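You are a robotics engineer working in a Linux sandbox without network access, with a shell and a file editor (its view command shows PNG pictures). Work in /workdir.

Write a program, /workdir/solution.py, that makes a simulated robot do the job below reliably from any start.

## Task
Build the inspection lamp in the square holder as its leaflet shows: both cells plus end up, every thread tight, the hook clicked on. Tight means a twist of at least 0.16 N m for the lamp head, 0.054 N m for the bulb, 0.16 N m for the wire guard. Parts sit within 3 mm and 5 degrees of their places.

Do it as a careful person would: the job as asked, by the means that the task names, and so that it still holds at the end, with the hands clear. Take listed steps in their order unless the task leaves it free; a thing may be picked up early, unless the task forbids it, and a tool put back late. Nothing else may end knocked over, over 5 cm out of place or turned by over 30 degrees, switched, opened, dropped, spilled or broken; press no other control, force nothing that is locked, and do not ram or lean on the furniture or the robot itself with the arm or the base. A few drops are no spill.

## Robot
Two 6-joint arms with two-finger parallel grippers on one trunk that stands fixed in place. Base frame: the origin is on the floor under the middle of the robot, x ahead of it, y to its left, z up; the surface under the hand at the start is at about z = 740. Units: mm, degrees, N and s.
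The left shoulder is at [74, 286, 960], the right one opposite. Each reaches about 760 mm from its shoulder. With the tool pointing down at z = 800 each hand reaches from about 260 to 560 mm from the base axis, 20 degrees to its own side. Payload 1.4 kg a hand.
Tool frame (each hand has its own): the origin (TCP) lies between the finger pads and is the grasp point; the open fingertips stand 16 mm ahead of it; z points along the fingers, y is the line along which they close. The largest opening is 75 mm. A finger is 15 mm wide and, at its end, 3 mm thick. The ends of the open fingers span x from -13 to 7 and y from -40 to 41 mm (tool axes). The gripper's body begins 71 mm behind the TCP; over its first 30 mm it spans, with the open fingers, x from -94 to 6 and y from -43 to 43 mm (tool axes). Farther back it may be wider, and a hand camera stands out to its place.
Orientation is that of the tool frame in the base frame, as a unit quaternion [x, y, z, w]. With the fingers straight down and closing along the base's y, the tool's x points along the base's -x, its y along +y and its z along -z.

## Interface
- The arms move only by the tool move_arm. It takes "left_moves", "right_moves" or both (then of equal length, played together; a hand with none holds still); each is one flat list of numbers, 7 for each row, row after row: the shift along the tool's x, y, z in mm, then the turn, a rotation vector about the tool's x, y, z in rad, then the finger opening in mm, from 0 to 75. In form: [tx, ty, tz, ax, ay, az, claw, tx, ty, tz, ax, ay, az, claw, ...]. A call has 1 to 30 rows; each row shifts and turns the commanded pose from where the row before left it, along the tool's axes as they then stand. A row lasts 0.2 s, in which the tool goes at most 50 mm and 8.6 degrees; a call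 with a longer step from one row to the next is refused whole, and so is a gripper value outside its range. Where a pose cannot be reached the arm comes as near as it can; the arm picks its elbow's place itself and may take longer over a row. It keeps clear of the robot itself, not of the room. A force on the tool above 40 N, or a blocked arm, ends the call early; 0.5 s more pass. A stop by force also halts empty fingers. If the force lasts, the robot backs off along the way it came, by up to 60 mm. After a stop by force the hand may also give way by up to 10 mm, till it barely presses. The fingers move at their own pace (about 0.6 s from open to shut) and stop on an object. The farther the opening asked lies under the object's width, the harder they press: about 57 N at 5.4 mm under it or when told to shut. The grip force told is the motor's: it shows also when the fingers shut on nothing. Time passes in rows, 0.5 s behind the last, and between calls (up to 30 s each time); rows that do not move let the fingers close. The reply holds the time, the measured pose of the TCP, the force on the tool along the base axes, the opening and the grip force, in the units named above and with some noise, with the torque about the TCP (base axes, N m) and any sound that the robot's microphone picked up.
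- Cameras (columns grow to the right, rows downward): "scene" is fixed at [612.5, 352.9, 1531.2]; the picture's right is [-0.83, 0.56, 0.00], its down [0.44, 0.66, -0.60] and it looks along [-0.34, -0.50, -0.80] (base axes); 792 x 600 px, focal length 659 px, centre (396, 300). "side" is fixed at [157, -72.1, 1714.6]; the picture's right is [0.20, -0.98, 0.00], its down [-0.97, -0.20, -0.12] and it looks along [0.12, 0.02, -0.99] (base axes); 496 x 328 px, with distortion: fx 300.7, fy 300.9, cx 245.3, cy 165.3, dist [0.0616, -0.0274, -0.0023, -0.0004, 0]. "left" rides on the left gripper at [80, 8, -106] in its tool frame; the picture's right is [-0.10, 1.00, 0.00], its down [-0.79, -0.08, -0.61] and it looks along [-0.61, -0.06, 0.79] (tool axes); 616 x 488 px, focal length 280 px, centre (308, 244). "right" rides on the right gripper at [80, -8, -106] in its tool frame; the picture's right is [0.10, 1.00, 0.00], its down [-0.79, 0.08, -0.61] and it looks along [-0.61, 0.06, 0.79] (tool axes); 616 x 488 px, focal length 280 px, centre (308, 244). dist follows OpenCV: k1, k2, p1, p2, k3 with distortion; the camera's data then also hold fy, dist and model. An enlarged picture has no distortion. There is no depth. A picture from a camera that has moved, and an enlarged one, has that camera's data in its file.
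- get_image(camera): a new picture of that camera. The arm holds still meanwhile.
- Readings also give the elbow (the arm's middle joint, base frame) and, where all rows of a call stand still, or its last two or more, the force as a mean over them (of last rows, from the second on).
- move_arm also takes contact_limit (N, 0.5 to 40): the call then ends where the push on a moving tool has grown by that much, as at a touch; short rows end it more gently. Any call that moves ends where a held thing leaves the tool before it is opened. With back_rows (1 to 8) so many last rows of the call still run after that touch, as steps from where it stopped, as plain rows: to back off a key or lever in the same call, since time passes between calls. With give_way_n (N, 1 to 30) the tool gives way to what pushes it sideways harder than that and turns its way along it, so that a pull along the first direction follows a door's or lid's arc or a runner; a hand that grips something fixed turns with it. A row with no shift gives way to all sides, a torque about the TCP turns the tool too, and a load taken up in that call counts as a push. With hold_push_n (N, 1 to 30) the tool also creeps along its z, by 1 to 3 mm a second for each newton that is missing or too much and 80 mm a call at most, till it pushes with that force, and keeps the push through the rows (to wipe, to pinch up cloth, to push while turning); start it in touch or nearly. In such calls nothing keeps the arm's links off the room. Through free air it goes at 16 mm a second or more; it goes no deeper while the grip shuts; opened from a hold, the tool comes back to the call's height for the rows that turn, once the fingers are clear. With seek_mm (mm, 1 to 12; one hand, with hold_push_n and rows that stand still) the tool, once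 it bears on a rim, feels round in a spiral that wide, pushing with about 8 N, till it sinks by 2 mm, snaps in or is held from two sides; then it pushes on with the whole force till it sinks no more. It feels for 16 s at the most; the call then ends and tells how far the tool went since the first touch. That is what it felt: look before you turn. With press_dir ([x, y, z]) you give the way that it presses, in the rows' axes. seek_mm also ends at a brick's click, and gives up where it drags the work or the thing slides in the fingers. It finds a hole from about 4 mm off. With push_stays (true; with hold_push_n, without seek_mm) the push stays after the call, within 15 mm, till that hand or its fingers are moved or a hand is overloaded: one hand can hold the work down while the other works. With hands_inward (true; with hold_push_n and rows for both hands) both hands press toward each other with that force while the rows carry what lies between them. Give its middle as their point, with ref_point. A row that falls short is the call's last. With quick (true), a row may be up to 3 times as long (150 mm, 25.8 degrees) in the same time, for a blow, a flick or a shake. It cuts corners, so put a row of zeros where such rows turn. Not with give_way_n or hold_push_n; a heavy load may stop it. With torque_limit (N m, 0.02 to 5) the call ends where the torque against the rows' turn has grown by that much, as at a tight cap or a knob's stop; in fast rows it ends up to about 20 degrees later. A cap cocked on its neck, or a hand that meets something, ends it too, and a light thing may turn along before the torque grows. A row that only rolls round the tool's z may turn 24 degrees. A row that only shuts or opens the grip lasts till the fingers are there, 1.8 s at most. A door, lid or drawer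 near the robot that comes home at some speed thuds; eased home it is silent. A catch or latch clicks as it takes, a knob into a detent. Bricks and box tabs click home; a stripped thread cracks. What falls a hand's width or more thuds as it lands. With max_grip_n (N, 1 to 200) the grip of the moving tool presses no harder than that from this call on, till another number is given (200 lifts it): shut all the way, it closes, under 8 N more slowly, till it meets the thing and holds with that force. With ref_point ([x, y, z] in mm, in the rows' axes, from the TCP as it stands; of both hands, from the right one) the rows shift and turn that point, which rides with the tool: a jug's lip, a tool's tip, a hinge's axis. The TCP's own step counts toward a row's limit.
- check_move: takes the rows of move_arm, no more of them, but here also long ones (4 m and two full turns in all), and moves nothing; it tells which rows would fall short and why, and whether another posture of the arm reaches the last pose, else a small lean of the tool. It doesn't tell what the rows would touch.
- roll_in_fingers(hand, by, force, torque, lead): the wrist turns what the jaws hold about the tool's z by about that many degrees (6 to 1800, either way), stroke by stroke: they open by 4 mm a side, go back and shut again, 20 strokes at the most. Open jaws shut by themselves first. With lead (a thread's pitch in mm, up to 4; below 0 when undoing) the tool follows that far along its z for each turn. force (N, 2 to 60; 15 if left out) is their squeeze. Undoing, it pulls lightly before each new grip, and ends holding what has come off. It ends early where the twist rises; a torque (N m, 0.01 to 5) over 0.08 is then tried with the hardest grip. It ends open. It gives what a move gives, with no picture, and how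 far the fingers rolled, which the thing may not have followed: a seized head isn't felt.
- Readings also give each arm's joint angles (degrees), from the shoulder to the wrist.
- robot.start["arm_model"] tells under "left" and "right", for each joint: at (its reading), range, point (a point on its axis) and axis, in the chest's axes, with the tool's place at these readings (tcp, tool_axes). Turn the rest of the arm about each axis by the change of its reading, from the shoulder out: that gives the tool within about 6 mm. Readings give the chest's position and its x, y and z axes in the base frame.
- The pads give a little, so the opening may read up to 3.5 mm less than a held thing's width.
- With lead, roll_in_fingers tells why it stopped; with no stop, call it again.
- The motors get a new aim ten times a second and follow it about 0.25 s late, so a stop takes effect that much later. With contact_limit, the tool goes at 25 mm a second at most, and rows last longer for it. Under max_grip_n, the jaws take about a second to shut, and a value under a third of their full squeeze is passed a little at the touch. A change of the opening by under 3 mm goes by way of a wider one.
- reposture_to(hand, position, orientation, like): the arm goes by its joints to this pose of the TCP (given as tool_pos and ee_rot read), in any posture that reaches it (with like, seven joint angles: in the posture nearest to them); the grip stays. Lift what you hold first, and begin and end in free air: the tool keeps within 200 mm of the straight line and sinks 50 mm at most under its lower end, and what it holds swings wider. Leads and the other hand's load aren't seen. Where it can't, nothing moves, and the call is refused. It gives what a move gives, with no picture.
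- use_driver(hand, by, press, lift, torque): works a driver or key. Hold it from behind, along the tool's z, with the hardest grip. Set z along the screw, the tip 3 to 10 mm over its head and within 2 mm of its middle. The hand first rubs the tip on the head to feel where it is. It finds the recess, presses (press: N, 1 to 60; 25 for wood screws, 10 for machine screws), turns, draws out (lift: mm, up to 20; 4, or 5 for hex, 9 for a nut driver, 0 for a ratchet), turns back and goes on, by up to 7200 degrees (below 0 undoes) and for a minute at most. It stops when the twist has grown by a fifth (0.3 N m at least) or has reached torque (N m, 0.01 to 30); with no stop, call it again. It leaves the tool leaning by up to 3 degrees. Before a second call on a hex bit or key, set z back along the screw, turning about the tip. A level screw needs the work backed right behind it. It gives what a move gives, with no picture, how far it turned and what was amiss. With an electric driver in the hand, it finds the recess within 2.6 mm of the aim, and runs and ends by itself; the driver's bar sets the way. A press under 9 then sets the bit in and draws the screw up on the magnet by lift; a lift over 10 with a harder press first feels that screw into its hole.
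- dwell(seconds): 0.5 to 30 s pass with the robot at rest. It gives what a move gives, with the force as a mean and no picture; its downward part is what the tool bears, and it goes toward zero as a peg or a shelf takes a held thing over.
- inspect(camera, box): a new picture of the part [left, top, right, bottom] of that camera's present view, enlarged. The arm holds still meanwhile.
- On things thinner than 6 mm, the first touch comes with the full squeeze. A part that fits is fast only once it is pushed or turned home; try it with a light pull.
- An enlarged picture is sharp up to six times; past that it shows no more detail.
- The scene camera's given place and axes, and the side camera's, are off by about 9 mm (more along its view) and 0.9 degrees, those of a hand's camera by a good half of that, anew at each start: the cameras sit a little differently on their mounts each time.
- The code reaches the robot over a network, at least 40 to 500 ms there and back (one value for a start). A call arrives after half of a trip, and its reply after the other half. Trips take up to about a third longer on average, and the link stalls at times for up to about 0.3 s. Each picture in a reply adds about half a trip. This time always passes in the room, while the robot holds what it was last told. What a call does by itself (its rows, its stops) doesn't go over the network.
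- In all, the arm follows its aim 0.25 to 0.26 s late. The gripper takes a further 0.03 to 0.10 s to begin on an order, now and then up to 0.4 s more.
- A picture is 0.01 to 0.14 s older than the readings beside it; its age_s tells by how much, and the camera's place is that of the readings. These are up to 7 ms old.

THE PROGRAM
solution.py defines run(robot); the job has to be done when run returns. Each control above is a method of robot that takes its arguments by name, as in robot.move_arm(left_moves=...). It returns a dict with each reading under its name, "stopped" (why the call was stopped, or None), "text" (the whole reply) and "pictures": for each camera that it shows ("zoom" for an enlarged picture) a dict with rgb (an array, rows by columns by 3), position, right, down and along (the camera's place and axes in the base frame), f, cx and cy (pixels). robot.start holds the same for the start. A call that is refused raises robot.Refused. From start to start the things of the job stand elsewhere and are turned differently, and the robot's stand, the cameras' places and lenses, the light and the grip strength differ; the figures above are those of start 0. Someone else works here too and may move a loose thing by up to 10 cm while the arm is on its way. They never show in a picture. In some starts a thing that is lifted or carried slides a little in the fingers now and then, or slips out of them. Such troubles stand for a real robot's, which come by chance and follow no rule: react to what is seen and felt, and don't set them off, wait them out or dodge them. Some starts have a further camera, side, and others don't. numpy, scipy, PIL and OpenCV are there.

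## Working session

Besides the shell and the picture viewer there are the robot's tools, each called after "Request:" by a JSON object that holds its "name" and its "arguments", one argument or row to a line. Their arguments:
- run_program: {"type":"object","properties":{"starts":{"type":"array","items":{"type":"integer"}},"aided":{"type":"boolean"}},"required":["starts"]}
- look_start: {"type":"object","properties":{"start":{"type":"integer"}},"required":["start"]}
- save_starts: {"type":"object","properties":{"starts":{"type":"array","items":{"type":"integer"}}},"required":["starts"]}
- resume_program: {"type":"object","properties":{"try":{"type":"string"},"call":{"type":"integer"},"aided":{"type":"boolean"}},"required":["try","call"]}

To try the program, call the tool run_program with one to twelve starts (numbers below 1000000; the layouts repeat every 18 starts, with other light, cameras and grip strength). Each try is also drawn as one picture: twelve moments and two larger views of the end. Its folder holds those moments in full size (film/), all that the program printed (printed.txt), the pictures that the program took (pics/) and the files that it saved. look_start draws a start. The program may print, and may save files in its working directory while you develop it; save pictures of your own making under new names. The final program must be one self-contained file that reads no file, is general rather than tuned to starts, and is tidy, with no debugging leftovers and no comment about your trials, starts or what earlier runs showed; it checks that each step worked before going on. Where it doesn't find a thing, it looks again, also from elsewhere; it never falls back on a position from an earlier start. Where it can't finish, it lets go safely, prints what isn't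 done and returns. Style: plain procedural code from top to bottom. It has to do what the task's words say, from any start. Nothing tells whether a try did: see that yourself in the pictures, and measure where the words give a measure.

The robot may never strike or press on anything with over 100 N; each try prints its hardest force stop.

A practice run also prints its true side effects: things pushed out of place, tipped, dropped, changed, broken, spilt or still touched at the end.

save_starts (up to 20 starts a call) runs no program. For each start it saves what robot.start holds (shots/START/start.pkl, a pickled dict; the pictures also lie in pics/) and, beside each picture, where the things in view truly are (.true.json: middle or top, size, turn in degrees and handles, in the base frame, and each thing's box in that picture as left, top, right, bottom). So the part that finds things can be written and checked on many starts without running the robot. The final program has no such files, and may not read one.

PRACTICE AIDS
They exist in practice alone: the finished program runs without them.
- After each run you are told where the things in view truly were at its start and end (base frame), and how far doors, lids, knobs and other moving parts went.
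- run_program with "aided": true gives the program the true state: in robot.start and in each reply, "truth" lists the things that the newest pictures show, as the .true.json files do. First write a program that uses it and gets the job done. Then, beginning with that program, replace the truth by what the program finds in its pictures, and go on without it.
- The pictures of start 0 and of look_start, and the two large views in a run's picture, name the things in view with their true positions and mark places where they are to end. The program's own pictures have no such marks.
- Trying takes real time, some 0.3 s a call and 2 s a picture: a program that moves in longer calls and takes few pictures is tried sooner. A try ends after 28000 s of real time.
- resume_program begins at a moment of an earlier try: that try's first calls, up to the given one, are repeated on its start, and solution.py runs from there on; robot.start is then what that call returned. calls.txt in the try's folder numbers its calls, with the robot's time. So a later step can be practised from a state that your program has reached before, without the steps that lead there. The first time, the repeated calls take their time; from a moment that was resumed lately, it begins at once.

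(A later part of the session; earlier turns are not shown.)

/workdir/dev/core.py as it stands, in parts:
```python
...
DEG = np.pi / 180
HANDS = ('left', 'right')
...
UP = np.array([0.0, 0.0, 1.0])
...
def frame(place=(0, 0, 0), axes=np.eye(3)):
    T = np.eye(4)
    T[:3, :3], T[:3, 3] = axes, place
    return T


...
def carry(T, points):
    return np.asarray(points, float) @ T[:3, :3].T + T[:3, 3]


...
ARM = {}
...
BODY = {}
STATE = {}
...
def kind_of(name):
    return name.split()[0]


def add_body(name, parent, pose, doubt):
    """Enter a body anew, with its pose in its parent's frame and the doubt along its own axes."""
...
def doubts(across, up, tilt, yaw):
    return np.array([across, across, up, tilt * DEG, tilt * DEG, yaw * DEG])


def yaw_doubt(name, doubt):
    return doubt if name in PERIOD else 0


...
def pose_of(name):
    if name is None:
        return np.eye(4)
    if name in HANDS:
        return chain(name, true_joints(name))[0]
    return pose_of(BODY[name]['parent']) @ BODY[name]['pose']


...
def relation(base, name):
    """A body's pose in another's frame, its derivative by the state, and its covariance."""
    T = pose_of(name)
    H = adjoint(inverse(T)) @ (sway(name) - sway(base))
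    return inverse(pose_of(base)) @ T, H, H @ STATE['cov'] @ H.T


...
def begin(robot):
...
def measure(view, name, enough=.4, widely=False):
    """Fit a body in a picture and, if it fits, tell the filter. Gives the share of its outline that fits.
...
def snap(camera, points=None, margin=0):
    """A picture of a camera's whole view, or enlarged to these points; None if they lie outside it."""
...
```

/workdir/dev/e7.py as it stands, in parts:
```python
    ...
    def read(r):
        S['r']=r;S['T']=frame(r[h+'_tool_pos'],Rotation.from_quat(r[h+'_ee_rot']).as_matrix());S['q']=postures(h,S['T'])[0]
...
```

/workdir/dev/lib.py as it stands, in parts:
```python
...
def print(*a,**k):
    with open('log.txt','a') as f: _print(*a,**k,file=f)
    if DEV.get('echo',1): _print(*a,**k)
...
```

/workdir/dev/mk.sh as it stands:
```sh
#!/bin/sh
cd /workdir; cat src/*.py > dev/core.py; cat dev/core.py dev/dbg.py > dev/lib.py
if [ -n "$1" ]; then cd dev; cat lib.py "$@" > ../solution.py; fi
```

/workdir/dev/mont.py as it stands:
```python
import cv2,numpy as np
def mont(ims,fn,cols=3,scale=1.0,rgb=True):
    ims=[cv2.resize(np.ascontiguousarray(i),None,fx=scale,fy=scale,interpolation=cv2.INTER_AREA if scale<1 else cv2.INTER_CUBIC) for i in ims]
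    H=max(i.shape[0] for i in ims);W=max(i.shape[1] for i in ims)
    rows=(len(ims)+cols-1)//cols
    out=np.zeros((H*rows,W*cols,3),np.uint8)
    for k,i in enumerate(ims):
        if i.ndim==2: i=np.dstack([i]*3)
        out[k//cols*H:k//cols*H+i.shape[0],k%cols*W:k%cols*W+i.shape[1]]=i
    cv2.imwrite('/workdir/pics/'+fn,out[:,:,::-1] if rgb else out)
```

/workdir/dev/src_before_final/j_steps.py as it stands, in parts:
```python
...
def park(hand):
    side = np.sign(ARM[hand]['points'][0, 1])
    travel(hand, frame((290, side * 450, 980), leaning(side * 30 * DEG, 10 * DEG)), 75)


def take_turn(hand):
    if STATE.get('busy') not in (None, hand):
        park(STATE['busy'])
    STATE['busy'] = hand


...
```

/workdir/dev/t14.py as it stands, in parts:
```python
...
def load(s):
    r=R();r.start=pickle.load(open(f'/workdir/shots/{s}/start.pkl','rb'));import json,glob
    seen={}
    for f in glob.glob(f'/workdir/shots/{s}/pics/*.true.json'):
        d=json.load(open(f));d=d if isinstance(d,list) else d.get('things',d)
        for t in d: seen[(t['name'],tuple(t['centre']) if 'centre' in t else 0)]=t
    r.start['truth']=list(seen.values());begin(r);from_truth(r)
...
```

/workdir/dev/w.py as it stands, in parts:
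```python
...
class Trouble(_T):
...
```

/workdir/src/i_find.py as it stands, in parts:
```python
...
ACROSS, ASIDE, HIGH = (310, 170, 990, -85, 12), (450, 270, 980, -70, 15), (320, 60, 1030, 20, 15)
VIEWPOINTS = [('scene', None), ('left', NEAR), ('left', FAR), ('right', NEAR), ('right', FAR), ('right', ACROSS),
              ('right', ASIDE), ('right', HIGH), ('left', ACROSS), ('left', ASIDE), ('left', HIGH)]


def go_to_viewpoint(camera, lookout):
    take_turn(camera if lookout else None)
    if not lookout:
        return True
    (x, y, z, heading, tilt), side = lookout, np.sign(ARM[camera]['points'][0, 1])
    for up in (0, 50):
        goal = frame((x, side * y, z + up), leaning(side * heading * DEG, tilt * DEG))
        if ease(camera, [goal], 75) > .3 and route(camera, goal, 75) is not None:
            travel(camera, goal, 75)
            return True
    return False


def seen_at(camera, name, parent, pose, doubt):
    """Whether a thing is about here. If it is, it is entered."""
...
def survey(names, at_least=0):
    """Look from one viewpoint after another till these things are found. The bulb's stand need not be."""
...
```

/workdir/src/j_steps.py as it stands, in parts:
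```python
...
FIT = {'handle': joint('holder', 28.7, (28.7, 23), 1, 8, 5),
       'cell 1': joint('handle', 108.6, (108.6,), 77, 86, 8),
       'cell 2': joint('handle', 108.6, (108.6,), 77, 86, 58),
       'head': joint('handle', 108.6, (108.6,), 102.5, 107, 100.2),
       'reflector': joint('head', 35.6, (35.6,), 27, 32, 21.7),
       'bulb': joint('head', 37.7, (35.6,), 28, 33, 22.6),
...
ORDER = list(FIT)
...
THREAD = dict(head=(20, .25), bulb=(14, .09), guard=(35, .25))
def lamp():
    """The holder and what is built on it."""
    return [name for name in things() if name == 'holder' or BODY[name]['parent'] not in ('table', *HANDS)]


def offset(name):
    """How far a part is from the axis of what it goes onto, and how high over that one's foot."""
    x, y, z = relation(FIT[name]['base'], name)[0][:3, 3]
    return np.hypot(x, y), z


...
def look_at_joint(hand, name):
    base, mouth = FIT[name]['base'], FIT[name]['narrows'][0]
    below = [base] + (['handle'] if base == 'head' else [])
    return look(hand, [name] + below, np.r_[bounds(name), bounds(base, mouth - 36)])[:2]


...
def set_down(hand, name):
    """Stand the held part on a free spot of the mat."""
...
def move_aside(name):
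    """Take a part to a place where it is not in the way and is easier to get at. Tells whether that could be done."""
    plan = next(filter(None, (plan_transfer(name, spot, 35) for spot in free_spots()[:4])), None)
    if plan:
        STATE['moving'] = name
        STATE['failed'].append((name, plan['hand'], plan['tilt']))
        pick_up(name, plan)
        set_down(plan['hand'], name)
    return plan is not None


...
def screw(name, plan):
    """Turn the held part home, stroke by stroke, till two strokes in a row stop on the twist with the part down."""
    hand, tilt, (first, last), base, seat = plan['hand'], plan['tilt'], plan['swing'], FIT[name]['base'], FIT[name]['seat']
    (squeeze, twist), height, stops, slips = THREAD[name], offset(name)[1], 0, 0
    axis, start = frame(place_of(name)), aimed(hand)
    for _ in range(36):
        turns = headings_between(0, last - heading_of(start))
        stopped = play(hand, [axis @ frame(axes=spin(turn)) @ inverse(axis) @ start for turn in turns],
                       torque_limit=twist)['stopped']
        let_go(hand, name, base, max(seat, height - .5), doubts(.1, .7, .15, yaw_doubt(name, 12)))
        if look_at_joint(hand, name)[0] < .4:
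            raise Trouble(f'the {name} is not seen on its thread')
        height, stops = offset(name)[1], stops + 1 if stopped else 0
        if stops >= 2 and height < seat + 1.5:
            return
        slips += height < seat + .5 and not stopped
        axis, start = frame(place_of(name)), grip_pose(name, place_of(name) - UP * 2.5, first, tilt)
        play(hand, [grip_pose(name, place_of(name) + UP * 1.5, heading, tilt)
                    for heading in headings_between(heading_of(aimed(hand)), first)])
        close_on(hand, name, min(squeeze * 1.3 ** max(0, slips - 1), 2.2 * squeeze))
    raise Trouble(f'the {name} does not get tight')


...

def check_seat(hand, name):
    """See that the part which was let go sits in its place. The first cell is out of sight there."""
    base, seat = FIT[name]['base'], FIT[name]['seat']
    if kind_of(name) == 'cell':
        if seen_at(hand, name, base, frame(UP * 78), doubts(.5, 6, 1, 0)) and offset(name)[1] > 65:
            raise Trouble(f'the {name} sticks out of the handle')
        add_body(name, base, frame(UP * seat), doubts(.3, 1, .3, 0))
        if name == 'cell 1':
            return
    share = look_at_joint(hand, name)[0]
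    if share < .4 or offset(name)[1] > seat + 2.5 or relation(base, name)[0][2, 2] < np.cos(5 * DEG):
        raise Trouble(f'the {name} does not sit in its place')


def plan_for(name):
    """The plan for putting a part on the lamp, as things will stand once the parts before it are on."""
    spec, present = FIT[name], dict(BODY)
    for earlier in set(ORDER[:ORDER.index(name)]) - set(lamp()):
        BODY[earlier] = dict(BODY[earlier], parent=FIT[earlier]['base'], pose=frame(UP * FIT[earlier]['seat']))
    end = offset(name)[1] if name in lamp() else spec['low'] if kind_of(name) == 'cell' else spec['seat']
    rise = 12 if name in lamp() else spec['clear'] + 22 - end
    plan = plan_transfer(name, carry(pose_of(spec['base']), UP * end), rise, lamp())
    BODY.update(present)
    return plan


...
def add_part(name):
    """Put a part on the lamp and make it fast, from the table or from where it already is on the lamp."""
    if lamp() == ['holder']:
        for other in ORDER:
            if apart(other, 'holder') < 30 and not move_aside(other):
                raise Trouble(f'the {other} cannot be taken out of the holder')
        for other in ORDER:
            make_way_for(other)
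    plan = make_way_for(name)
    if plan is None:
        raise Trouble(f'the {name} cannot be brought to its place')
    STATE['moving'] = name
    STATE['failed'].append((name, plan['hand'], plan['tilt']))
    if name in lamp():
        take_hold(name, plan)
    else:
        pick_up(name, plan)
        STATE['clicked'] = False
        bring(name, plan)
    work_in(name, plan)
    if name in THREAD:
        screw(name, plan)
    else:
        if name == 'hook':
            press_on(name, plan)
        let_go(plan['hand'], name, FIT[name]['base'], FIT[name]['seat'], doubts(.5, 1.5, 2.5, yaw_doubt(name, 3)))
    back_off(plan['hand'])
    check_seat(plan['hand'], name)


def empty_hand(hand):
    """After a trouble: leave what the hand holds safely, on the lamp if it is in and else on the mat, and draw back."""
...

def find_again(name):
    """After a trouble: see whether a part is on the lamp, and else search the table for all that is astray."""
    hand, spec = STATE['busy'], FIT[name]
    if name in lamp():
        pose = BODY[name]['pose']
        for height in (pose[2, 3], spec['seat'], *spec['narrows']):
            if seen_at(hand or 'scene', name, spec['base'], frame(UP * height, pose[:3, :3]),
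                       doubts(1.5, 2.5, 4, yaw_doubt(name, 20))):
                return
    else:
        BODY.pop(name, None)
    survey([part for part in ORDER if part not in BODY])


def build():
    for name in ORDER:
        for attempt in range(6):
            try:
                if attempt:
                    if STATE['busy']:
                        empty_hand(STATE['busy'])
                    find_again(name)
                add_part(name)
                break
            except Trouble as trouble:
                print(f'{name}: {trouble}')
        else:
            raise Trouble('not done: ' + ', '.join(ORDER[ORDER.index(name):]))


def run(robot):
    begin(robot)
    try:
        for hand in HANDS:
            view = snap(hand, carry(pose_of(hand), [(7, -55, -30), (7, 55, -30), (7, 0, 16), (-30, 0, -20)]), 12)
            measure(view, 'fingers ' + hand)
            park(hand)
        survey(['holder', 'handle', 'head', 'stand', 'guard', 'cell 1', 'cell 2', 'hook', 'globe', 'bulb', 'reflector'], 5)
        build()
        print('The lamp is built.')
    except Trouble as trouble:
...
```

```bash
cd /workdir; export OMP_NUM_THREADS=1 OPENBLAS_NUM_THREADS=1; python3 - <<'EOF'
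p='src/j_steps.py';s=open(p).read()
s=s.replace('''    hand, tilt, (first, last), base, seat = plan['hand'], plan['tilt'], plan['swing'], FIT[name]['base'], FIT[name]['seat']
    (squeeze''','''    hand, tilt, (first, last) = plan['hand'], plan['tilt'], plan['swing']
    base, seat = FIT[name]['base'], FIT[name]['seat']
    (squeeze''')
old=s[s.index('def check_seat'):s.index('def plan_for')]
new='''def seated(name):
    T = relation(FIT[name]['base'], name)[0]
    return name in lamp() and T[2, 3] < FIT[name]['seat'] + 2.5 and T[2, 2] > np.cos(5 * DEG)


def check_seat(hand, name):
    """See that the part which was let go sits in its place. The first cell is out of sight there."""
    base, seat = FIT[name]['base'], FIT[name]['seat']
    if kind_of(name) == 'cell':
        if seen_at(hand, name, base, frame(UP * 78), doubts(.5, 6, 1, 0)) and offset(name)[1] > 65:
            raise Trouble(f'the {name} sticks out of the handle')
        add_body(name, base, frame(UP * seat), doubts(.3, 1, .3, 0))
    if name != 'cell 1' and (look_at_joint(hand, name)[0] < .4 or not seated(name)):
        raise Trouble(f'the {name} does not sit in its place')


'''
s=s.replace(old,new)
s=s.replace('''    if lamp() == ['holder']:
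        for other in ORDER:
            if apart''','''    if seated(name) and name not in THREAD and (name != 'hook' or STATE['clicked']):
        return
    if lamp() == ['holder']:
        for other in ORDER:
            if apart''')
s=s.replace("""        set_down(plan['hand'], name)
    return plan is not None""","""        set_down(plan['hand'], name)
        STATE['moving'] = None
    return plan is not None""")
old=s[s.index('def find_again'):]
new='''def find_again(name):
    """After a trouble: see whether a part is on the lamp, and else search the table for it."""
    if name in lamp():
        camera, spec, pose = STATE['busy'] or 'scene', FIT[name], BODY[name]['pose']
        for height in (pose[2, 3], spec['seat'], *spec['narrows']):
            if seen_at(camera, name, spec['base'], frame(UP * height, pose[:3, :3]),
                       doubts(1.5, 2.5, 4, yaw_doubt(name, 20))):
                return
        if name == 'cell 1':
            # It is out of sight in the handle. If it is not, the other cell will sink out of sight too.
            return add_body(name, spec['base'], frame(UP * spec['seat']), doubts(.3, 1, .3, 0))
    BODY.pop(name, None)
    survey([part for part in ORDER if part not in BODY], 1)


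def build():
    for name in ORDER:
        STATE['moving'] = None
        for attempt in range(6):
            try:
                if attempt:
                    if STATE['busy']:
                        empty_hand(STATE['busy'])
                    find_again(STATE['moving'])
                add_part(name)
                break
            except Trouble as trouble:
                print(f'{name}: {trouble}')
        else:
            raise Trouble('not done: ' + ', '.join(ORDER[ORDER.index(name):]))


def run(robot):
    begin(robot)
    try:
        for hand in HANDS:
            view = snap(hand, carry(pose_of(hand), [(7, -55, -30), (7, 55, -30), (7, 0, 16), (-30, 0, -20)]), 12)
            measure(view, 'fingers ' + hand)
            park(hand)
        survey(SEARCH_ORDER, 5)
        build()
        print('The lamp is built.')
    except Trouble as trouble:
        print(f'The lamp is not finished; {trouble}.')
    try:
        if STATE['busy'] and ARM[STATE['busy']]['told'] == 0:
            empty_hand(STATE['busy'])
        take_turn(None)
    except Trouble as trouble:
        print(f'The hand is not parked: {trouble}.')
'''
s=s.replace(old,new)
open(p,'w').write(s)
p='src/i_find.py';s=open(p).read()
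s=s.replace("""

def go_to_viewpoint""","""SEARCH_ORDER = ['holder', 'handle', 'head', 'stand', 'guard', 'cell 1', 'cell 2', 'hook', 'globe', 'bulb', 'reflector']


def go_to_viewpoint""").replace("('left', HIGH)]\nSEARCH","('left', HIGH)]\nSEARCH")
s=s.replace("('left', HIGH)]SEARCH","('left', HIGH)]\nSEARCH")
open(p,'w').write(s)
EOF
sed -n 1,14p src/i_find.py; cd dev; ./mk.sh w.py; timeout 100 python3 t26.py 1; python3 -c "
import pickle;d=pickle.load(open('/workdir/shots/1/start.pkl','rb'));print(d.keys());print(d['text'][:300])"
```

```text
# ---------------------------------------------------------------- finding the things

# Where a hand looks over the table from: x, y toward its own side, z, heading toward its own side, tilt.
NEAR, FAR = (300, 140, 970, 0, 8), (440, 110, 950, -10, 22)
ACROSS, ASIDE, HIGH = (310, 170, 990, -85, 12), (450, 270, 980, -70, 15), (320, 60, 1030, 20, 15)
VIEWPOINTS = [('scene', None), ('left', NEAR), ('left', FAR), ('right', NEAR), ('right', FAR), ('right', ACROSS),
              ('right', ASIDE), ('right', HIGH), ('left', ACROSS), ('left', ASIDE), ('left', HIGH)]
SEARCH_ORDER = ['holder', 'handle', 'head', 'stand', 'guard', 'cell 1', 'cell 2', 'hook', 'globe', 'bulb', 'reflector']


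def go_to_viewpoint(camera, lookout):
    take_turn(camera if lookout else None)
1 9s handle: r t25 pk24 pt30 sw0 | cell 1: l t25 pk-14 pt-41 sw0 | cell 2: l t25 pk-17 pt-41 sw0 | head: l t30 pk-29 pt-41 sw120 | reflector: r t10 pk48 pt30 sw0 | bulb: r t45 pk28 pt30 sw120 | globe: r t25 pk52 pt30 sw0 | guard: r t35 pk8 pt30 sw120 | hook: r t40 pk24 pt30 sw0
dict_keys(['stopped', 'text', 'time_s', 'left_tool_pos', 'left_ee_rot', 'left_contact_force', 'left_torque', 'left_gripper_width', 'left_gripper_force', 'left_joint angles', 'left_elbow', 'right_tool_pos', 'right_ee_rot', 'right_contact_force', 'right_torque', 'right_gripper_width', 'right_gripper_force', 'right_joint angles', 'right_elbow', 'chest position', 'chest axes', 'pictures', 'arm_model'])
time_s: 0.0
left_tool_pos: [260.4, 467.3, 962.9]
left_ee_rot: [-0.002, 1.0, 0.007, 0.0]
left_contact_force: [1.0, 0.5, 0.3]
left_torque: [0.02, 0.0, 0.02]
left_gripper_width: 75.0
left_gripper_force: 0.1
left_joint angles: [-34.0, 5.0, 0.0, 103.3, 71.2, 90.7, -33.9]
left_elbow: [95.9, 324.1, 1223.0]
```

```bash
df -h /workdir | tail -1; du -sh /workdir/runs
```

```text
/dev/vda        252G  5.6G   76G   7% /
3.9G	/workdir/runs
```

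Request:
{"name": "run_program", "arguments": {
  "starts": [37,38,36,53,46,52],
  "aided": true
}}

```text
start 37: the program ran to its end; ended at 1420 s after 850 calls; force stops 0; side effects: none; picture: runs/022_start37/film.png
truly, at the start (base frame, mm): lamp handle middle [615.0, -158.0, 794.0], turned -99.0 degrees; dry cell middle [467.0, 193.0, 765.0], turned 132.0 degrees; dry cell middle [520.0, 156.0, 765.0], turned -168.0 degrees; reflector middle [504.0, -155.0, 748.0], turned 143.0 degrees; lamp globe middle [390.0, 130.0, 774.0], turned 169.0 degrees; lamp head middle [592.0, 4.0, 758.0], turned -125.0 degrees; bulb middle [576.0, 114.0, 765.0], turned -117.0 degrees; wire guard middle [510.0, -233.0, 783.0], turned 78.0 degrees; swivel hook middle [425.0, -134.0, 767.0], turned 23.0 degrees; black thumb nut middle [465.0, 419.0, 876.0], turned -90.0 degrees; gearbox cover middle [465.0, 480.0, 858.0], turned -90.0 degrees; yellow patch lead middle [395.0, -507.0, 743.0]; red scrap tray middle [365.0, 300.0, 752.0], turned -87.0 degrees; yellow banana plug middle [541.0, -429.0, 747.0], turned 90.0 degrees; yellow banana plug middle [541.0, -585.0, 747.0], turned 90.0 degrees; blue banana plug middle [541.0, -632.0, 747.0], turned 90.0 degrees
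truly, at the end (base frame, mm): lamp handle middle [465.0, -60.0, 799.0], turned -89.0 degrees; dry cell middle [465.0, -59.0, 778.0], turned 105.0 degrees; dry cell middle [465.0, -59.0, 828.0], turned 174.0 degrees; reflector middle [465.0, -60.0, 875.0], turned 129.0 degrees; lamp globe middle [466.0, -59.0, 901.0], turned 147.0 degrees; lamp head middle [465.0, -60.0, 863.0], turned -137.0 degrees; bulb middle [465.0, -60.0, 894.0], turned -115.0 degrees; wire guard middle [465.0, -60.0, 911.0], turned 99.0 degrees; swivel hook middle [465.0, -60.0, 975.0], turned 28.0 degrees; black thumb nut middle [465.0, 419.0, 876.0], turned -90.0 degrees; gearbox cover middle [465.0, 480.0, 858.0], turned -90.0 degrees; yellow patch lead middle [395.0, -507.0, 743.0]; red scrap tray middle [365.0, 300.0, 752.0], turned -87.0 degrees; yellow banana plug middle [541.0, -429.0, 747.0], turned 90.0 degrees; yellow banana plug middle [541.0, -585.0, 747.0], turned 90.0 degrees; stripped gear middle [515.0, 315.0, 754.0], turned -90.0 degrees
the head does not get tight; the head does not get tight || ['The lamp is built.'] t 1420.3

start 38: the program ran to its end; ended at 1168 s after 519 calls; force stops 0; side effects: none; picture: runs/022_start38/film.png
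truly, at the start (base frame, mm): lamp handle middle [512.0, 74.0, 794.0], turned 173.0 degrees; dry cell middle [368.0, 212.0, 765.0], turned -126.0 degrees; dry cell middle [198.0, 49.0, 765.0], turned -1.0 degrees; reflector middle [414.0, 61.0, 748.0], turned 21.0 degrees; lamp globe middle [298.0, -37.0, 774.0], turned -79.0 degrees; lamp head middle [222.0, -28.0, 758.0], turned 168.0 degrees; bulb middle [376.0, -178.0, 765.0], turned -60.0 degrees; wire guard middle [460.0, -126.0, 783.0], turned -45.0 degrees; swivel hook middle [355.0, 92.0, 767.0], turned 71.0 degrees; red scrap tray middle [265.0, 300.0, 752.0], turned -87.0 degrees; black thumb nut middle [365.0, 419.0, 876.0], turned -90.0 degrees; stripped gear middle [415.0, 315.0, 754.0], turned -90.0 degrees; gearbox cover middle [365.0, 480.0, 858.0], turned -90.0 degrees; yellow banana plug middle [441.0, -429.0, 747.0], turned 90.0 degrees; lamp leaflet middle [671.0, -59.0, 873.0], turned -93.0 degrees; yellow patch lead middle [295.0, -507.0, 743.0]
truly, at the end (base frame, mm): lamp handle middle [365.0, -60.0, 799.0], turned -179.0 degrees; dry cell middle [366.0, -60.0, 828.0], turned -143.0 degrees; dry cell middle [366.0, -60.0, 778.0], turned -31.0 degrees; reflector middle [365.0, -60.0, 875.0], turned 7.0 degrees; lamp globe middle [365.0, -60.0, 901.0], turned -102.0 degrees; lamp head middle [365.0, -60.0, 863.0], turned 61.0 degrees; bulb middle [365.0, -60.0, 893.0], turned -69.0 degrees; wire guard middle [365.0, -60.0, 911.0], turned -58.0 degrees; swivel hook middle [365.0, -60.0, 975.0], turned 56.0 degrees; black thumb nut middle [365.0, 419.0, 876.0], turned -90.0 degrees; gearbox cover middle [365.0, 480.0, 858.0], turned -90.0 degrees; yellow patch lead middle [295.0,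 -507.0, 743.0]; red scrap tray middle [265.0, 300.0, 752.0], turned -87.0 degrees; stripped gear middle [415.0, 315.0, 754.0], turned -90.0 degrees; yellow banana plug middle [441.0, -429.0, 747.0], turned 90.0 degrees; yellow banana plug middle [441.0, -585.0, 747.0], turned 90.0 degrees
 || ['The lamp is built.'] t 1168.3

start 36: the program ran to its end; ended at 1263 s after 653 calls; force stops 0; side effects: none; picture: runs/022_start36/film.png
truly, at the start (base frame, mm): lamp handle middle [419.0, 104.0, 794.0], turned 10.0 degrees; dry cell middle [286.0, 190.0, 765.0], turned 165.0 degrees; dry cell middle [242.0, -40.0, 765.0], turned 84.0 degrees; reflector middle [446.0, -193.0, 748.0], turned 178.0 degrees; lamp globe middle [230.0, -199.0, 774.0], turned -81.0 degrees; lamp head middle [357.0, -187.0, 758.0], turned 163.0 degrees; bulb middle [369.0, -62.0, 770.0], turned 43.0 degrees; wire guard middle [445.0, 16.0, 783.0], turned -174.0 degrees; swivel hook middle [237.0, -263.0, 767.0], turned 57.0 degrees; yellow banana plug middle [441.0, -429.0, 747.0], turned 90.0 degrees; red scrap tray middle [265.0, 300.0, 752.0], turned -87.0 degrees; yellow patch lead middle [295.0, -507.0, 743.0]; stripped gear middle [415.0, 315.0, 754.0], turned -90.0 degrees; black thumb nut middle [365.0, 419.0, 876.0], turned -90.0 degrees; lamp leaflet middle [659.0, -32.0, 873.0], turned -91.0 degrees; yellow banana plug middle [441.0, -585.0, 747.0], turned 90.0 degrees
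truly, at the end (base frame, mm): lamp handle middle [365.0, -60.0, 799.0], turned 1.0 degrees; dry cell middle [366.0, -60.0, 828.0], turned 141.0 degrees; dry cell middle [366.0, -60.0, 778.0], turned 48.0 degrees; reflector middle [366.0, -61.0, 875.0], turned 159.0 degrees; lamp globe middle [366.0, -60.0, 901.0], turned -172.0 degrees; lamp head middle [365.0, -60.0, 863.0], turned -171.0 degrees; bulb middle [365.0, -60.0, 894.0], turned 51.0 degrees; wire guard middle [365.0, -60.0, 911.0], turned -128.0 degrees; swivel hook middle [365.0, -60.0, 975.0], turned 3.0 degrees; black thumb nut middle [365.0, 419.0, 876.0], turned -90.0 degrees; gearbox cover middle [365.0, 480.0, 858.0], turned -90.0 degrees; yellow patch lead middle [295.0, -507.0, 743.0]; red scrap tray middle [265.0, 300.0, 752.0], turned -87.0 degrees; yellow banana plug middle [441.0, -429.0, 747.0], turned 90.0 degrees; yellow banana plug middle [441.0, -585.0, 747.0], turned 90.0 degrees; blue banana plug middle [441.0, -632.0, 747.0], turned 90.0 degrees
the handle does not go in; the handle does not stand where it was put; the globe is not where it was || ['The lamp is built.'] t 1263.2

start 53: the program ran to its end; ended at 1025 s after 487 calls; force stops 0; side effects: none; picture: runs/022_start53/film.png
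truly, at the start (base frame, mm): lamp handle middle [484.0, -212.0, 794.0], turned -14.0 degrees; dry cell middle [531.0, 145.0, 765.0], turned -1.0 degrees; dry cell middle [448.0, 203.0, 765.0], turned -169.0 degrees; reflector middle [471.0, 75.0, 748.0], turned 72.0 degrees; lamp globe middle [516.0, -147.0, 774.0], turned -92.0 degrees; lamp head middle [334.0, 166.0, 758.0], turned -149.0 degrees; bulb middle [573.0, 36.0, 765.0], turned 72.0 degrees; wire guard middle [553.0, -66.0, 783.0], turned 167.0 degrees; swivel hook middle [399.0, -233.0, 767.0], turned 97.0 degrees; red scrap tray middle [365.0, 300.0, 752.0], turned -87.0 degrees; black thumb nut middle [465.0, 419.0, 876.0], turned -90.0 degrees; yellow banana plug middle [541.0, -429.0, 747.0], turned 90.0 degrees; yellow patch lead middle [395.0, -507.0, 743.0]; stripped gear middle [515.0, 315.0, 754.0], turned -90.0 degrees; gearbox cover middle [465.0, 480.0, 858.0], turned -90.0 degrees; lamp leaflet middle [736.0, -98.0, 873.0], turned -90.0 degrees
truly, at the end (base frame, mm): lamp handle middle [465.0, -60.0, 799.0], turned 1.0 degrees; dry cell middle [465.0, -59.0, 778.0], turned -23.0 degrees; dry cell middle [465.0, -59.0, 828.0], turned 167.0 degrees; reflector middle [465.0, -60.0, 875.0], turned 57.0 degrees; lamp globe middle [465.0, -59.0, 901.0], turned -127.0 degrees; lamp head middle [465.0, -60.0, 863.0], turned -142.0 degrees; bulb middle [465.0, -60.0, 894.0], turned 69.0 degrees; wire guard middle [465.0, -60.0, 911.0], turned -128.0 degrees; swivel hook middle [465.0, -60.0, 975.0], turned 67.0 degrees; gearbox cover middle [465.0, 480.0, 858.0], turned -90.0 degrees; yellow patch lead middle [395.0, -507.0, 743.0]; red scrap tray middle [365.0, 300.0, 752.0], turned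 -87.0 degrees; yellow banana plug middle [541.0, -429.0, 747.0], turned 90.0 degrees; stripped gear middle [515.0, 315.0, 754.0], turned -90.0 degrees; yellow banana plug middle [541.0, -585.0, 747.0], turned 90.0 degrees; blue banana plug middle [541.0, -632.0, 747.0], turned 90.0 degrees
the right arm stopped: stopped in row 7 (right hand): the held thing left the tool; the commanded pose is now the measured one || ['The lamp is built.'] t 1024.8

start 46: the program ran to its end; ended at 892 s after 433 calls; force stops 0; side effects: none; picture: runs/022_start46/film.png
truly, at the start (base frame, mm): lamp handle middle [372.0, 10.0, 794.0], turned 3.0 degrees; dry cell middle [521.0, 170.0, 765.0], turned -137.0 degrees; dry cell middle [357.0, 134.0, 765.0], turned 157.0 degrees; reflector middle [294.0, -150.0, 748.0], turned -80.0 degrees; lamp globe middle [510.0, 62.0, 774.0], turned 15.0 degrees; lamp head middle [607.0, 127.0, 758.0], turned 136.0 degrees; bulb middle [456.0, -112.0, 765.0], turned -26.0 degrees; wire guard middle [532.0, -189.0, 783.0], turned -6.0 degrees; swivel hook middle [394.0, 61.0, 767.0], turned 3.0 degrees; red scrap tray middle [365.0, 350.0, 752.0], turned -87.0 degrees; black thumb nut middle [465.0, 469.0, 876.0], turned -90.0 degrees; stripped gear middle [515.0, 365.0, 754.0], turned -90.0 degrees; yellow banana plug middle [541.0, -379.0, 747.0], turned 90.0 degrees; yellow patch lead middle [395.0, -457.0, 743.0]; gearbox cover middle [465.0, 530.0, 858.0], turned -90.0 degrees
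truly, at the end (base frame, mm): lamp handle middle [465.0, -10.0, 799.0], turned 1.0 degrees; dry cell middle [465.0, -10.0, 778.0], turned -161.0 degrees; dry cell middle [465.0, -9.0, 828.0], turned 150.0 degrees; reflector middle [465.0, -9.0, 875.0], turned -4.0 degrees; lamp globe middle [464.0, -10.0, 901.0], turned 55.0 degrees; lamp head middle [465.0, -10.0, 863.0], turned 116.0 degrees; bulb middle [465.0, -10.0, 894.0], turned -44.0 degrees; wire guard middle [465.0, -10.0, 911.0], turned 17.0 degrees; swivel hook middle [465.0, -10.0, 975.0], turned -9.0 degrees; black thumb nut middle [465.0, 469.0, 876.0], turned -90.0 degrees; gearbox cover middle [465.0, 530.0, 858.0], turned -90.0 degrees; red scrap tray middle [365.0, 350.0, 752.0], turned -87.0 degrees; yellow patch lead middle [395.0, -457.0, 743.0]; stripped gear middle [515.0, 365.0, 754.0], turned -90.0 degrees; yellow banana plug middle [541.0, -379.0, 747.0], turned 90.0 degrees; yellow banana plug middle [541.0, -535.0, 747.0], turned 90.0 degrees
 || ['The lamp is built.'] t 891.9

start 52: the program ran to its end; ended at 1372 s after 672 calls; force stops 0; side effects: none; picture: runs/022_start52/film.png
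truly, at the start (base frame, mm): lamp handle middle [366.0, 211.0, 794.0], turned 1.0 degrees; dry cell middle [509.0, 160.0, 765.0], turned -36.0 degrees; dry cell middle [301.0, 153.0, 765.0], turned -84.0 degrees; reflector middle [325.0, 20.0, 748.0], turned -160.0 degrees; lamp globe middle [412.0, -125.0, 774.0], turned 164.0 degrees; lamp head middle [585.0, 248.0, 758.0], turned -89.0 degrees; bulb middle [323.0, -134.0, 765.0], turned 83.0 degrees; wire guard middle [597.0, -7.0, 783.0], turned -102.0 degrees; swivel hook middle [340.0, -188.0, 767.0], turned 71.0 degrees; yellow patch lead middle [395.0, -407.0, 743.0]; yellow banana plug middle [541.0, -329.0, 747.0], turned 90.0 degrees; red scrap tray middle [365.0, 400.0, 752.0], turned -87.0 degrees; stripped gear middle [515.0, 415.0, 754.0], turned -90.0 degrees; black thumb nut middle [465.0, 519.0, 876.0], turned -90.0 degrees
truly, at the end (base frame, mm): lamp handle middle [465.0, 40.0, 799.0], turned 1.0 degrees; dry cell middle [465.0, 41.0, 828.0], turned -29.0 degrees; dry cell middle [464.0, 40.0, 778.0], turned -104.0 degrees; reflector middle [465.0, 40.0, 875.0], turned -144.0 degrees; lamp globe middle [465.0, 40.0, 901.0], turned -175.0 degrees; lamp head middle [465.0, 40.0, 863.0], turned -113.0 degrees; bulb middle [465.0, 40.0, 893.0], turned 110.0 degrees; wire guard middle [465.0, 40.0, 911.0], turned -99.0 degrees; swivel hook middle [465.0, 40.0, 975.0], turned 69.0 degrees; black thumb nut middle [465.0, 519.0, 876.0], turned -90.0 degrees; gearbox cover middle [465.0, 580.0, 858.0], turned -90.0 degrees; red scrap tray middle [365.0, 400.0, 752.0], turned -87.0 degrees; yellow patch lead middle [395.0, -407.0, 743.0]; yellow banana plug middle [541.0, -485.0, 747.0], turned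 90.0 degrees; stripped gear middle [515.0, 415.0, 754.0], turned -90.0 degrees; blue banana plug middle [541.0, -532.0, 747.0], turned 90.0 degrees
the globe does not go in || ['The lamp is built.'] t 1372.4
```

View /workdir/runs/022_start37/film.png

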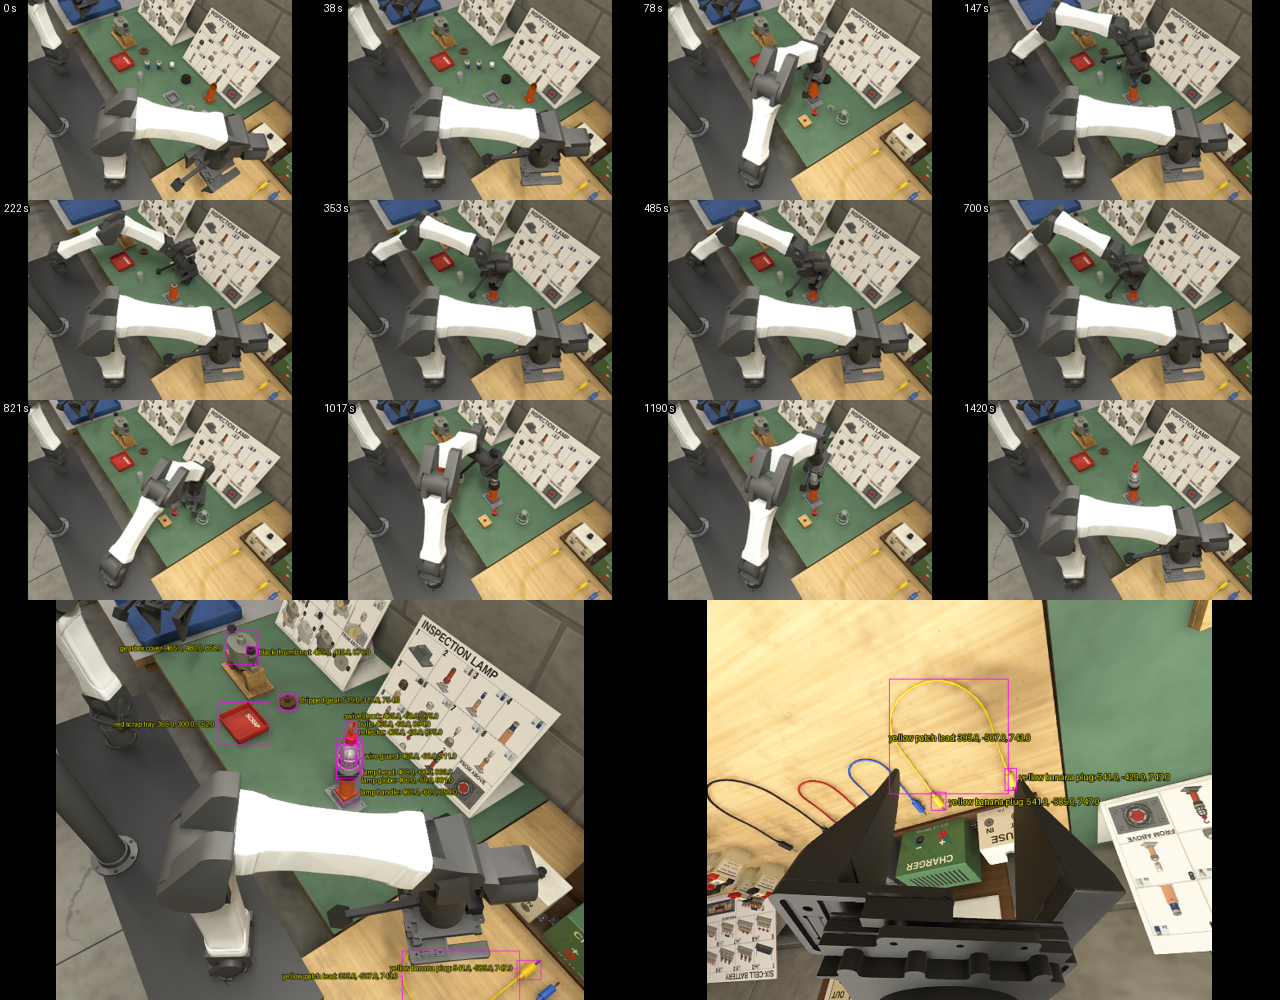

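```bash
cd /workdir/runs/022_start37; ls | grep -v -E "^[sv][0-9]{4}"; awk '/PART head/{f=1} /PART reflector/{f=0} f' log.txt | grep -v "   see " | cut -c1-190 | head -70
```

```text
calls.txt
ck_104.pkl
ck_127.pkl
ck_334.pkl
ck_51.pkl
ck_527.pkl
ck_563.pkl
ck_591.pkl
ck_669.pkl
ck_746.pkl
ck_79.pkl
ck_823.pkl
film
film.png
log.txt
pics
printed.txt
solution.py
[127] PART head t 208.8
[127] CHECKPOINT 127
[127] PLAN head [596.  -9. 739.] -> [466. -68. 844.] left tilt 35 pick -29 put -42 swing 17..-102 cpu 36
[127] >> pick_up ['head'] t 208.8
[134] gripped 51.0 25.0
[136] >> bring ['head'] t 225.5
[138] joint left head [0.78 0.77] at [  4.52   2.23 120.4 ] tilt [-0.9 -1.1] sd [0.26 0.25 0.21] | head[463.0, -55.0] z865.0 t1 y-138.0
[140] joint left head [0.78 0.77] at [  0.76   1.89 114.2 ] tilt [-0.3 -0.4] sd [0.25 0.26 0.21] | head[463.0, -58.0] z860.0 t0 y-138.0
[140] >> work_in ['head'] t 232.8
[143] joint left head [0.78 0.8 ] at [  0.45   1.37 110.34] tilt [-0.3  0. ] sd [0.35 0.36 0.3 ] | head[463.0, -59.0] z856.0 t0 y-138.0
[145] joint left head [0.78 0.81] at [  0.83   1.39 110.9 ] tilt [-0.4 -0.3] sd [0.29 0.3  0.24] | head[463.0, -58.0] z856.0 t0 y-138.0
[147] joint left head [0.79 0.77] at [ -0.28  -0.08 113.32] tilt [0.2 0.1] sd [0.24 0.24 0.2 ] | head[464.0, -59.0] z859.0 t0 y-138.0
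[148] jiggle r 0.3 head at [ -0.48  -0.46 105.26] tilt [0.2 0.2] sd [1.  [-0.3, -0.2, 0.4]
[149] joint left head [0.79 0.78] at [ -0.83  -0.72 105.58] tilt [0.3 0.2] sd [0.53 0.54 0.49] | head[465.0, -59.0] z851.0 t0 y-138.0
[149] >> screw ['head'] t 250.7
[152] joint left head [0.82 0.87] at [ -0.02  -0.06 105.29] tilt [ 0. -0.] sd [0.1  0.06 0.11] | head[465.0, -60.0] z851.0 t0 y163.0
[154] gripped 50.9 17.4
[157] joint left head [0.81 0.78] at [ -0.01  -0.01 105.44] tilt [-0. -0.] sd [0.1  0.07 0.11] | head[465.0, -60.0] z850.0 t0 y43.0
[159] gripped 51.4 16.8
[162] joint left head [0.82 0.8 ] at [ -0.01  -0.03 105.25] tilt [-0. -0.] sd [0.1  0.07 0.11] | head[465.0, -60.0] z849.0 t0 y-76.0
[164] gripped 51.2 17.2
[167] joint left head [0.82 0.75] at [ -0.02  -0.04 105.21] tilt [-0.1 -0. ] sd [0.1  0.07 0.11] | head[465.0, -60.0] z849.0 t0 y164.0
[169] gripped 51.0 17.9
[172] joint left head [0.82 0.76] at [ -0.02  -0.05 105.12] tilt [-0.  0.] sd [0.1  0.07 0.11] | head[465.0, -60.0] z848.0 t0 y44.0
[174] gripped 51.4 18.3
[177] joint left head [0.82 0.76] at [ -0.02  -0.04 105.08] tilt [-0. -0.] sd [0.1  0.07 0.11] | head[465.0, -60.0] z847.0 t0 y-75.0
[179] gripped 51.4 18.5
[182] joint left head [0.83 0.86] at [ -0.    -0.05 103.99] tilt [-0. -0.] sd [0.1  0.08 0.25] | head[465.0, -60.0] z847.0 t0 y166.0
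[184] gripped 51.4 18.5
[187] joint left head [0.83 0.85] at [ -0.01  -0.05 103.81] tilt [-0.1 -0. ] sd [0.1  0.08 0.25] | head[465.0, -60.0] z846.0 t0 y47.0
[189] gripped 51.4 17.6
[192] joint left head [0.83 0.88] at [ -0.01  -0.03 103.84] tilt [-0. -0.] sd [0.1  0.08 0.25] | head[465.0, -60.0] z845.0 t0 y-72.0
[194] gripped 51.2 18.3
[195]   text: stopped in row 9 (left hand): the torque grew by the amount asked; the commanded pose is now the measured one
[197] joint left head [0.79 0.79] at [ -0.02   0.01 103.74] tilt [0. 0.] sd [0.09 0.09 0.21] | head[465.0, -60.0] z845.0 t0 y-131.0
[199] gripped 51.4 18.3
[200]   text: stopped in row 3 (left hand): the torque grew by the amount asked; the commanded pose is now the measured one
[202] joint left head [0.76 0.87] at [  0.04  -0.   103.62] tilt [0.1 0.1] sd [0.08 0.1  0.25] | head[465.0, -60.0] z845.0 t0 y-135.0
[204] gripped 51.0 17.8
[205]   text: stopped in row 3 (left hand): the torque grew by the amount asked; the commanded pose is now the measured one
[207] joint left head [0.79 0.86] at [  0.02  -0.   103.71] tilt [0.1 0.1] sd [0.08 0.1  0.25] | head[465.0, -60.0] z845.0 t0 y-135.0
[209] gripped 51.2 18.6
[210]   text: stopped in row 3 (left hand): the torque grew by the amount asked; the commanded pose is now the measured one
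[212] joint left head [0.79 0.88] at [  0.02  -0.   103.74] tilt [0. 0.] sd [0.08 0.1  0.25] | head[465.0, -60.0] z845.0 t0 y-135.0
[214] gripped 51.4 17.1
[215]   text: stopped in row 3 (left hand): the torque grew by the amount asked; the commanded pose is now the measured one
[217] joint left head [0.78 0.86] at [  0.01  -0.01 103.65] tilt [-0.   0.1] sd [0.08 0.1  0.24] | head[465.0, -60.0] z845.0 t0 y-134.0
[219] gripped 51.2 16.6
[220]   text: stopped in row 3 (left hand): the torque grew by the amount asked; the commanded pose is now the measured one
[222] joint left head [0.8  0.88] at [  0.02  -0.01 103.68] tilt [0. 0.] sd [0.08 0.1  0.25] | head[465.0, -60.0] z845.0 t0 y-136.0
[224] gripped 51.2 17.6
[225]   text: stopped in row 3 (left hand): the torque grew by the amount asked; the commanded pose is now the measured one
[227] joint left head [0.79 0.87] at [  0.02  -0.01 103.7 ] tilt [0.  0.1] sd [0.08 0.1  0.25] | head[465.0, -60.0] z845.0 t0 y-134.0
[229] gripped 51.2 18.2
[230]   text: stopped in row 3 (left hand): the torque grew by the amount asked; the commanded pose is now the measured one
[232] joint left head [0.78 0.88] at [  0.01  -0.01 103.55] tilt [0. 0.] sd [0.08 0.1  0.25] | head[465.0, -60.0] z845.0 t0 y-135.0
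[234] gripped 51.2 16.6
[235]   text: stopped in row 3 (left hand): the torque grew by the amount asked; the commanded pose is now the measured one
[237] joint left head [0.78 0.87] at [  0.01  -0.   103.59] tilt [-0.   0.1] sd [0.08 0.1  0.24] | head[465.0, -60.0] z845.0 t0 y-135.0
[239] gripped 51.2 17.6
[240]   text: stopped in row 3 (left hand): the torque grew by the amount asked; the commanded pose is now the measured one
[242] joint left head [0.8 0.9] at [  0.01  -0.01 103.85] tilt [-0.  0.] sd [0.08 0.1  0.25] | head[465.0, -60.0] z845.0 t0 y-136.0
[244] gripped 51.2 18.5
[245]   text: stopped in row 3 (left hand): the torque grew by the amount asked; the commanded pose is now the measured one
[247] joint left head [0.77 0.85] at [  0.01  -0.   103.7 ] tilt [-0.   0.1] sd [0.08 0.1  0.25] | head[465.0, -60.0] z845.0 t0 y-134.0
[249] gripped 51.2 17.3
[250]   text: stopped in row 3 (left hand): the torque grew by the amount asked; the commanded pose is now the measured one
[252] joint left head [0.78 0.86] at [  0.01  -0.01 103.69] tilt [-0.  0.] sd [0.08 0.1  0.25] | head[465.0, -60.0] z845.0 t0 y-134.0
[254] gripped 51.2 18.7
[255]   text: stopped in row 3 (left hand): the torque grew by the amount asked; the commanded pose is now the measured one
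```

```bash
cd /workdir/dev; cat m.py; python3 m.py 022_start37 152 177 197 237; cd ../runs; for s in 37 38 36 53 46 52; do echo == $s; grep -E "PART|TROUBLE|heard" 022_start$s/log.txt | cut -c1-150 | sed -E 's/\[[0-9]+\] PART (.*) t ([0-9]+).*/\1@\2/' | tr '\n' ';'; echo; done
```

```text
#!/usr/bin/env python3
# m.py run n1 n2 ... : montage of overlays
import sys,glob,cv2
from mont import mont
run=glob.glob('/workdir/runs/'+sys.argv[1]+'*')[0]
ims=[]
for n in sys.argv[2:]:
    im=cv2.imread(f'{run}/v{int(n):04d}.jpg');im=cv2.resize(im,(616,488),interpolation=cv2.INTER_AREA);cv2.putText(im,n,(5,20),0,.7,(255,255,255),2);ims.append(im)
c=1 if len(ims)==1 else 2 if len(ims)<=4 else 3 if len(ims)<=9 else 4
mont(ims,'a.png',c,{1:1,2:.9,3:.7,4:.55}[c],rgb=False)
== 37
handle@48;cell 1@109;cell 2@164;head@208;[329] TROUBLE the head does not get tight | head[465.0, -59.0] z845.0 t0 y-134.0;head@515;[522] TROUBLE the head does not get tight | head[465.0, -58.0] z845.0 t1 y-135.0;head@744;reflector@795;bulb@858;globe@1040;guard@1214;hook@1367;[845]   text: heard: snap;
== 38
handle@73;cell 1@307;cell 2@366;head@429;reflector@601;bulb@657;globe@844;guard@917;hook@1099;[514]   text: heard: snap;
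== 36
handle@58;[203] TROUBLE the handle does not go in | handle[365.0, -60.0] z769.0 t0 y-30.0;[211] TROUBLE the handle does not stand where it was put | handle[397.0, 119.0] z740.0 t0 y-7.0;handle@397;cell 1@458;cell 2@511;head@563;reflector@715;bulb@757;globe@918;[470] TROUBLE the globe is not where it was | globe[489.0, -36.0] z740.0 t0 y-166.0;globe@961;guard@1022;hook@1191;[648]   text: heard: snap;
== 53
handle@54;[80] TROUBLE the right arm stopped: stopped in row 7 (right hand): the held thing left the tool; the commanded pose is now the measured one | ;handle@131;cell 1@197;cell 2@258;head@309;reflector@484;bulb@545;globe@735;guard@798;hook@967;[482]   text: heard: snap;
== 46
handle@46;cell 1@112;cell 2@175;head@224;reflector@379;bulb@430;globe@606;guard@658;hook@825;[428]   text: heard: snap;
== 52
handle@78;cell 1@159;cell 2@216;head@280;reflector@453;bulb@500;globe@687;[453] TROUBLE the globe does not go in | globe[467.0, 38.0] z883.0 t2 y-179.0;globe@1031;guard@1140;hook@1313;[667]   text: heard: snap;
```

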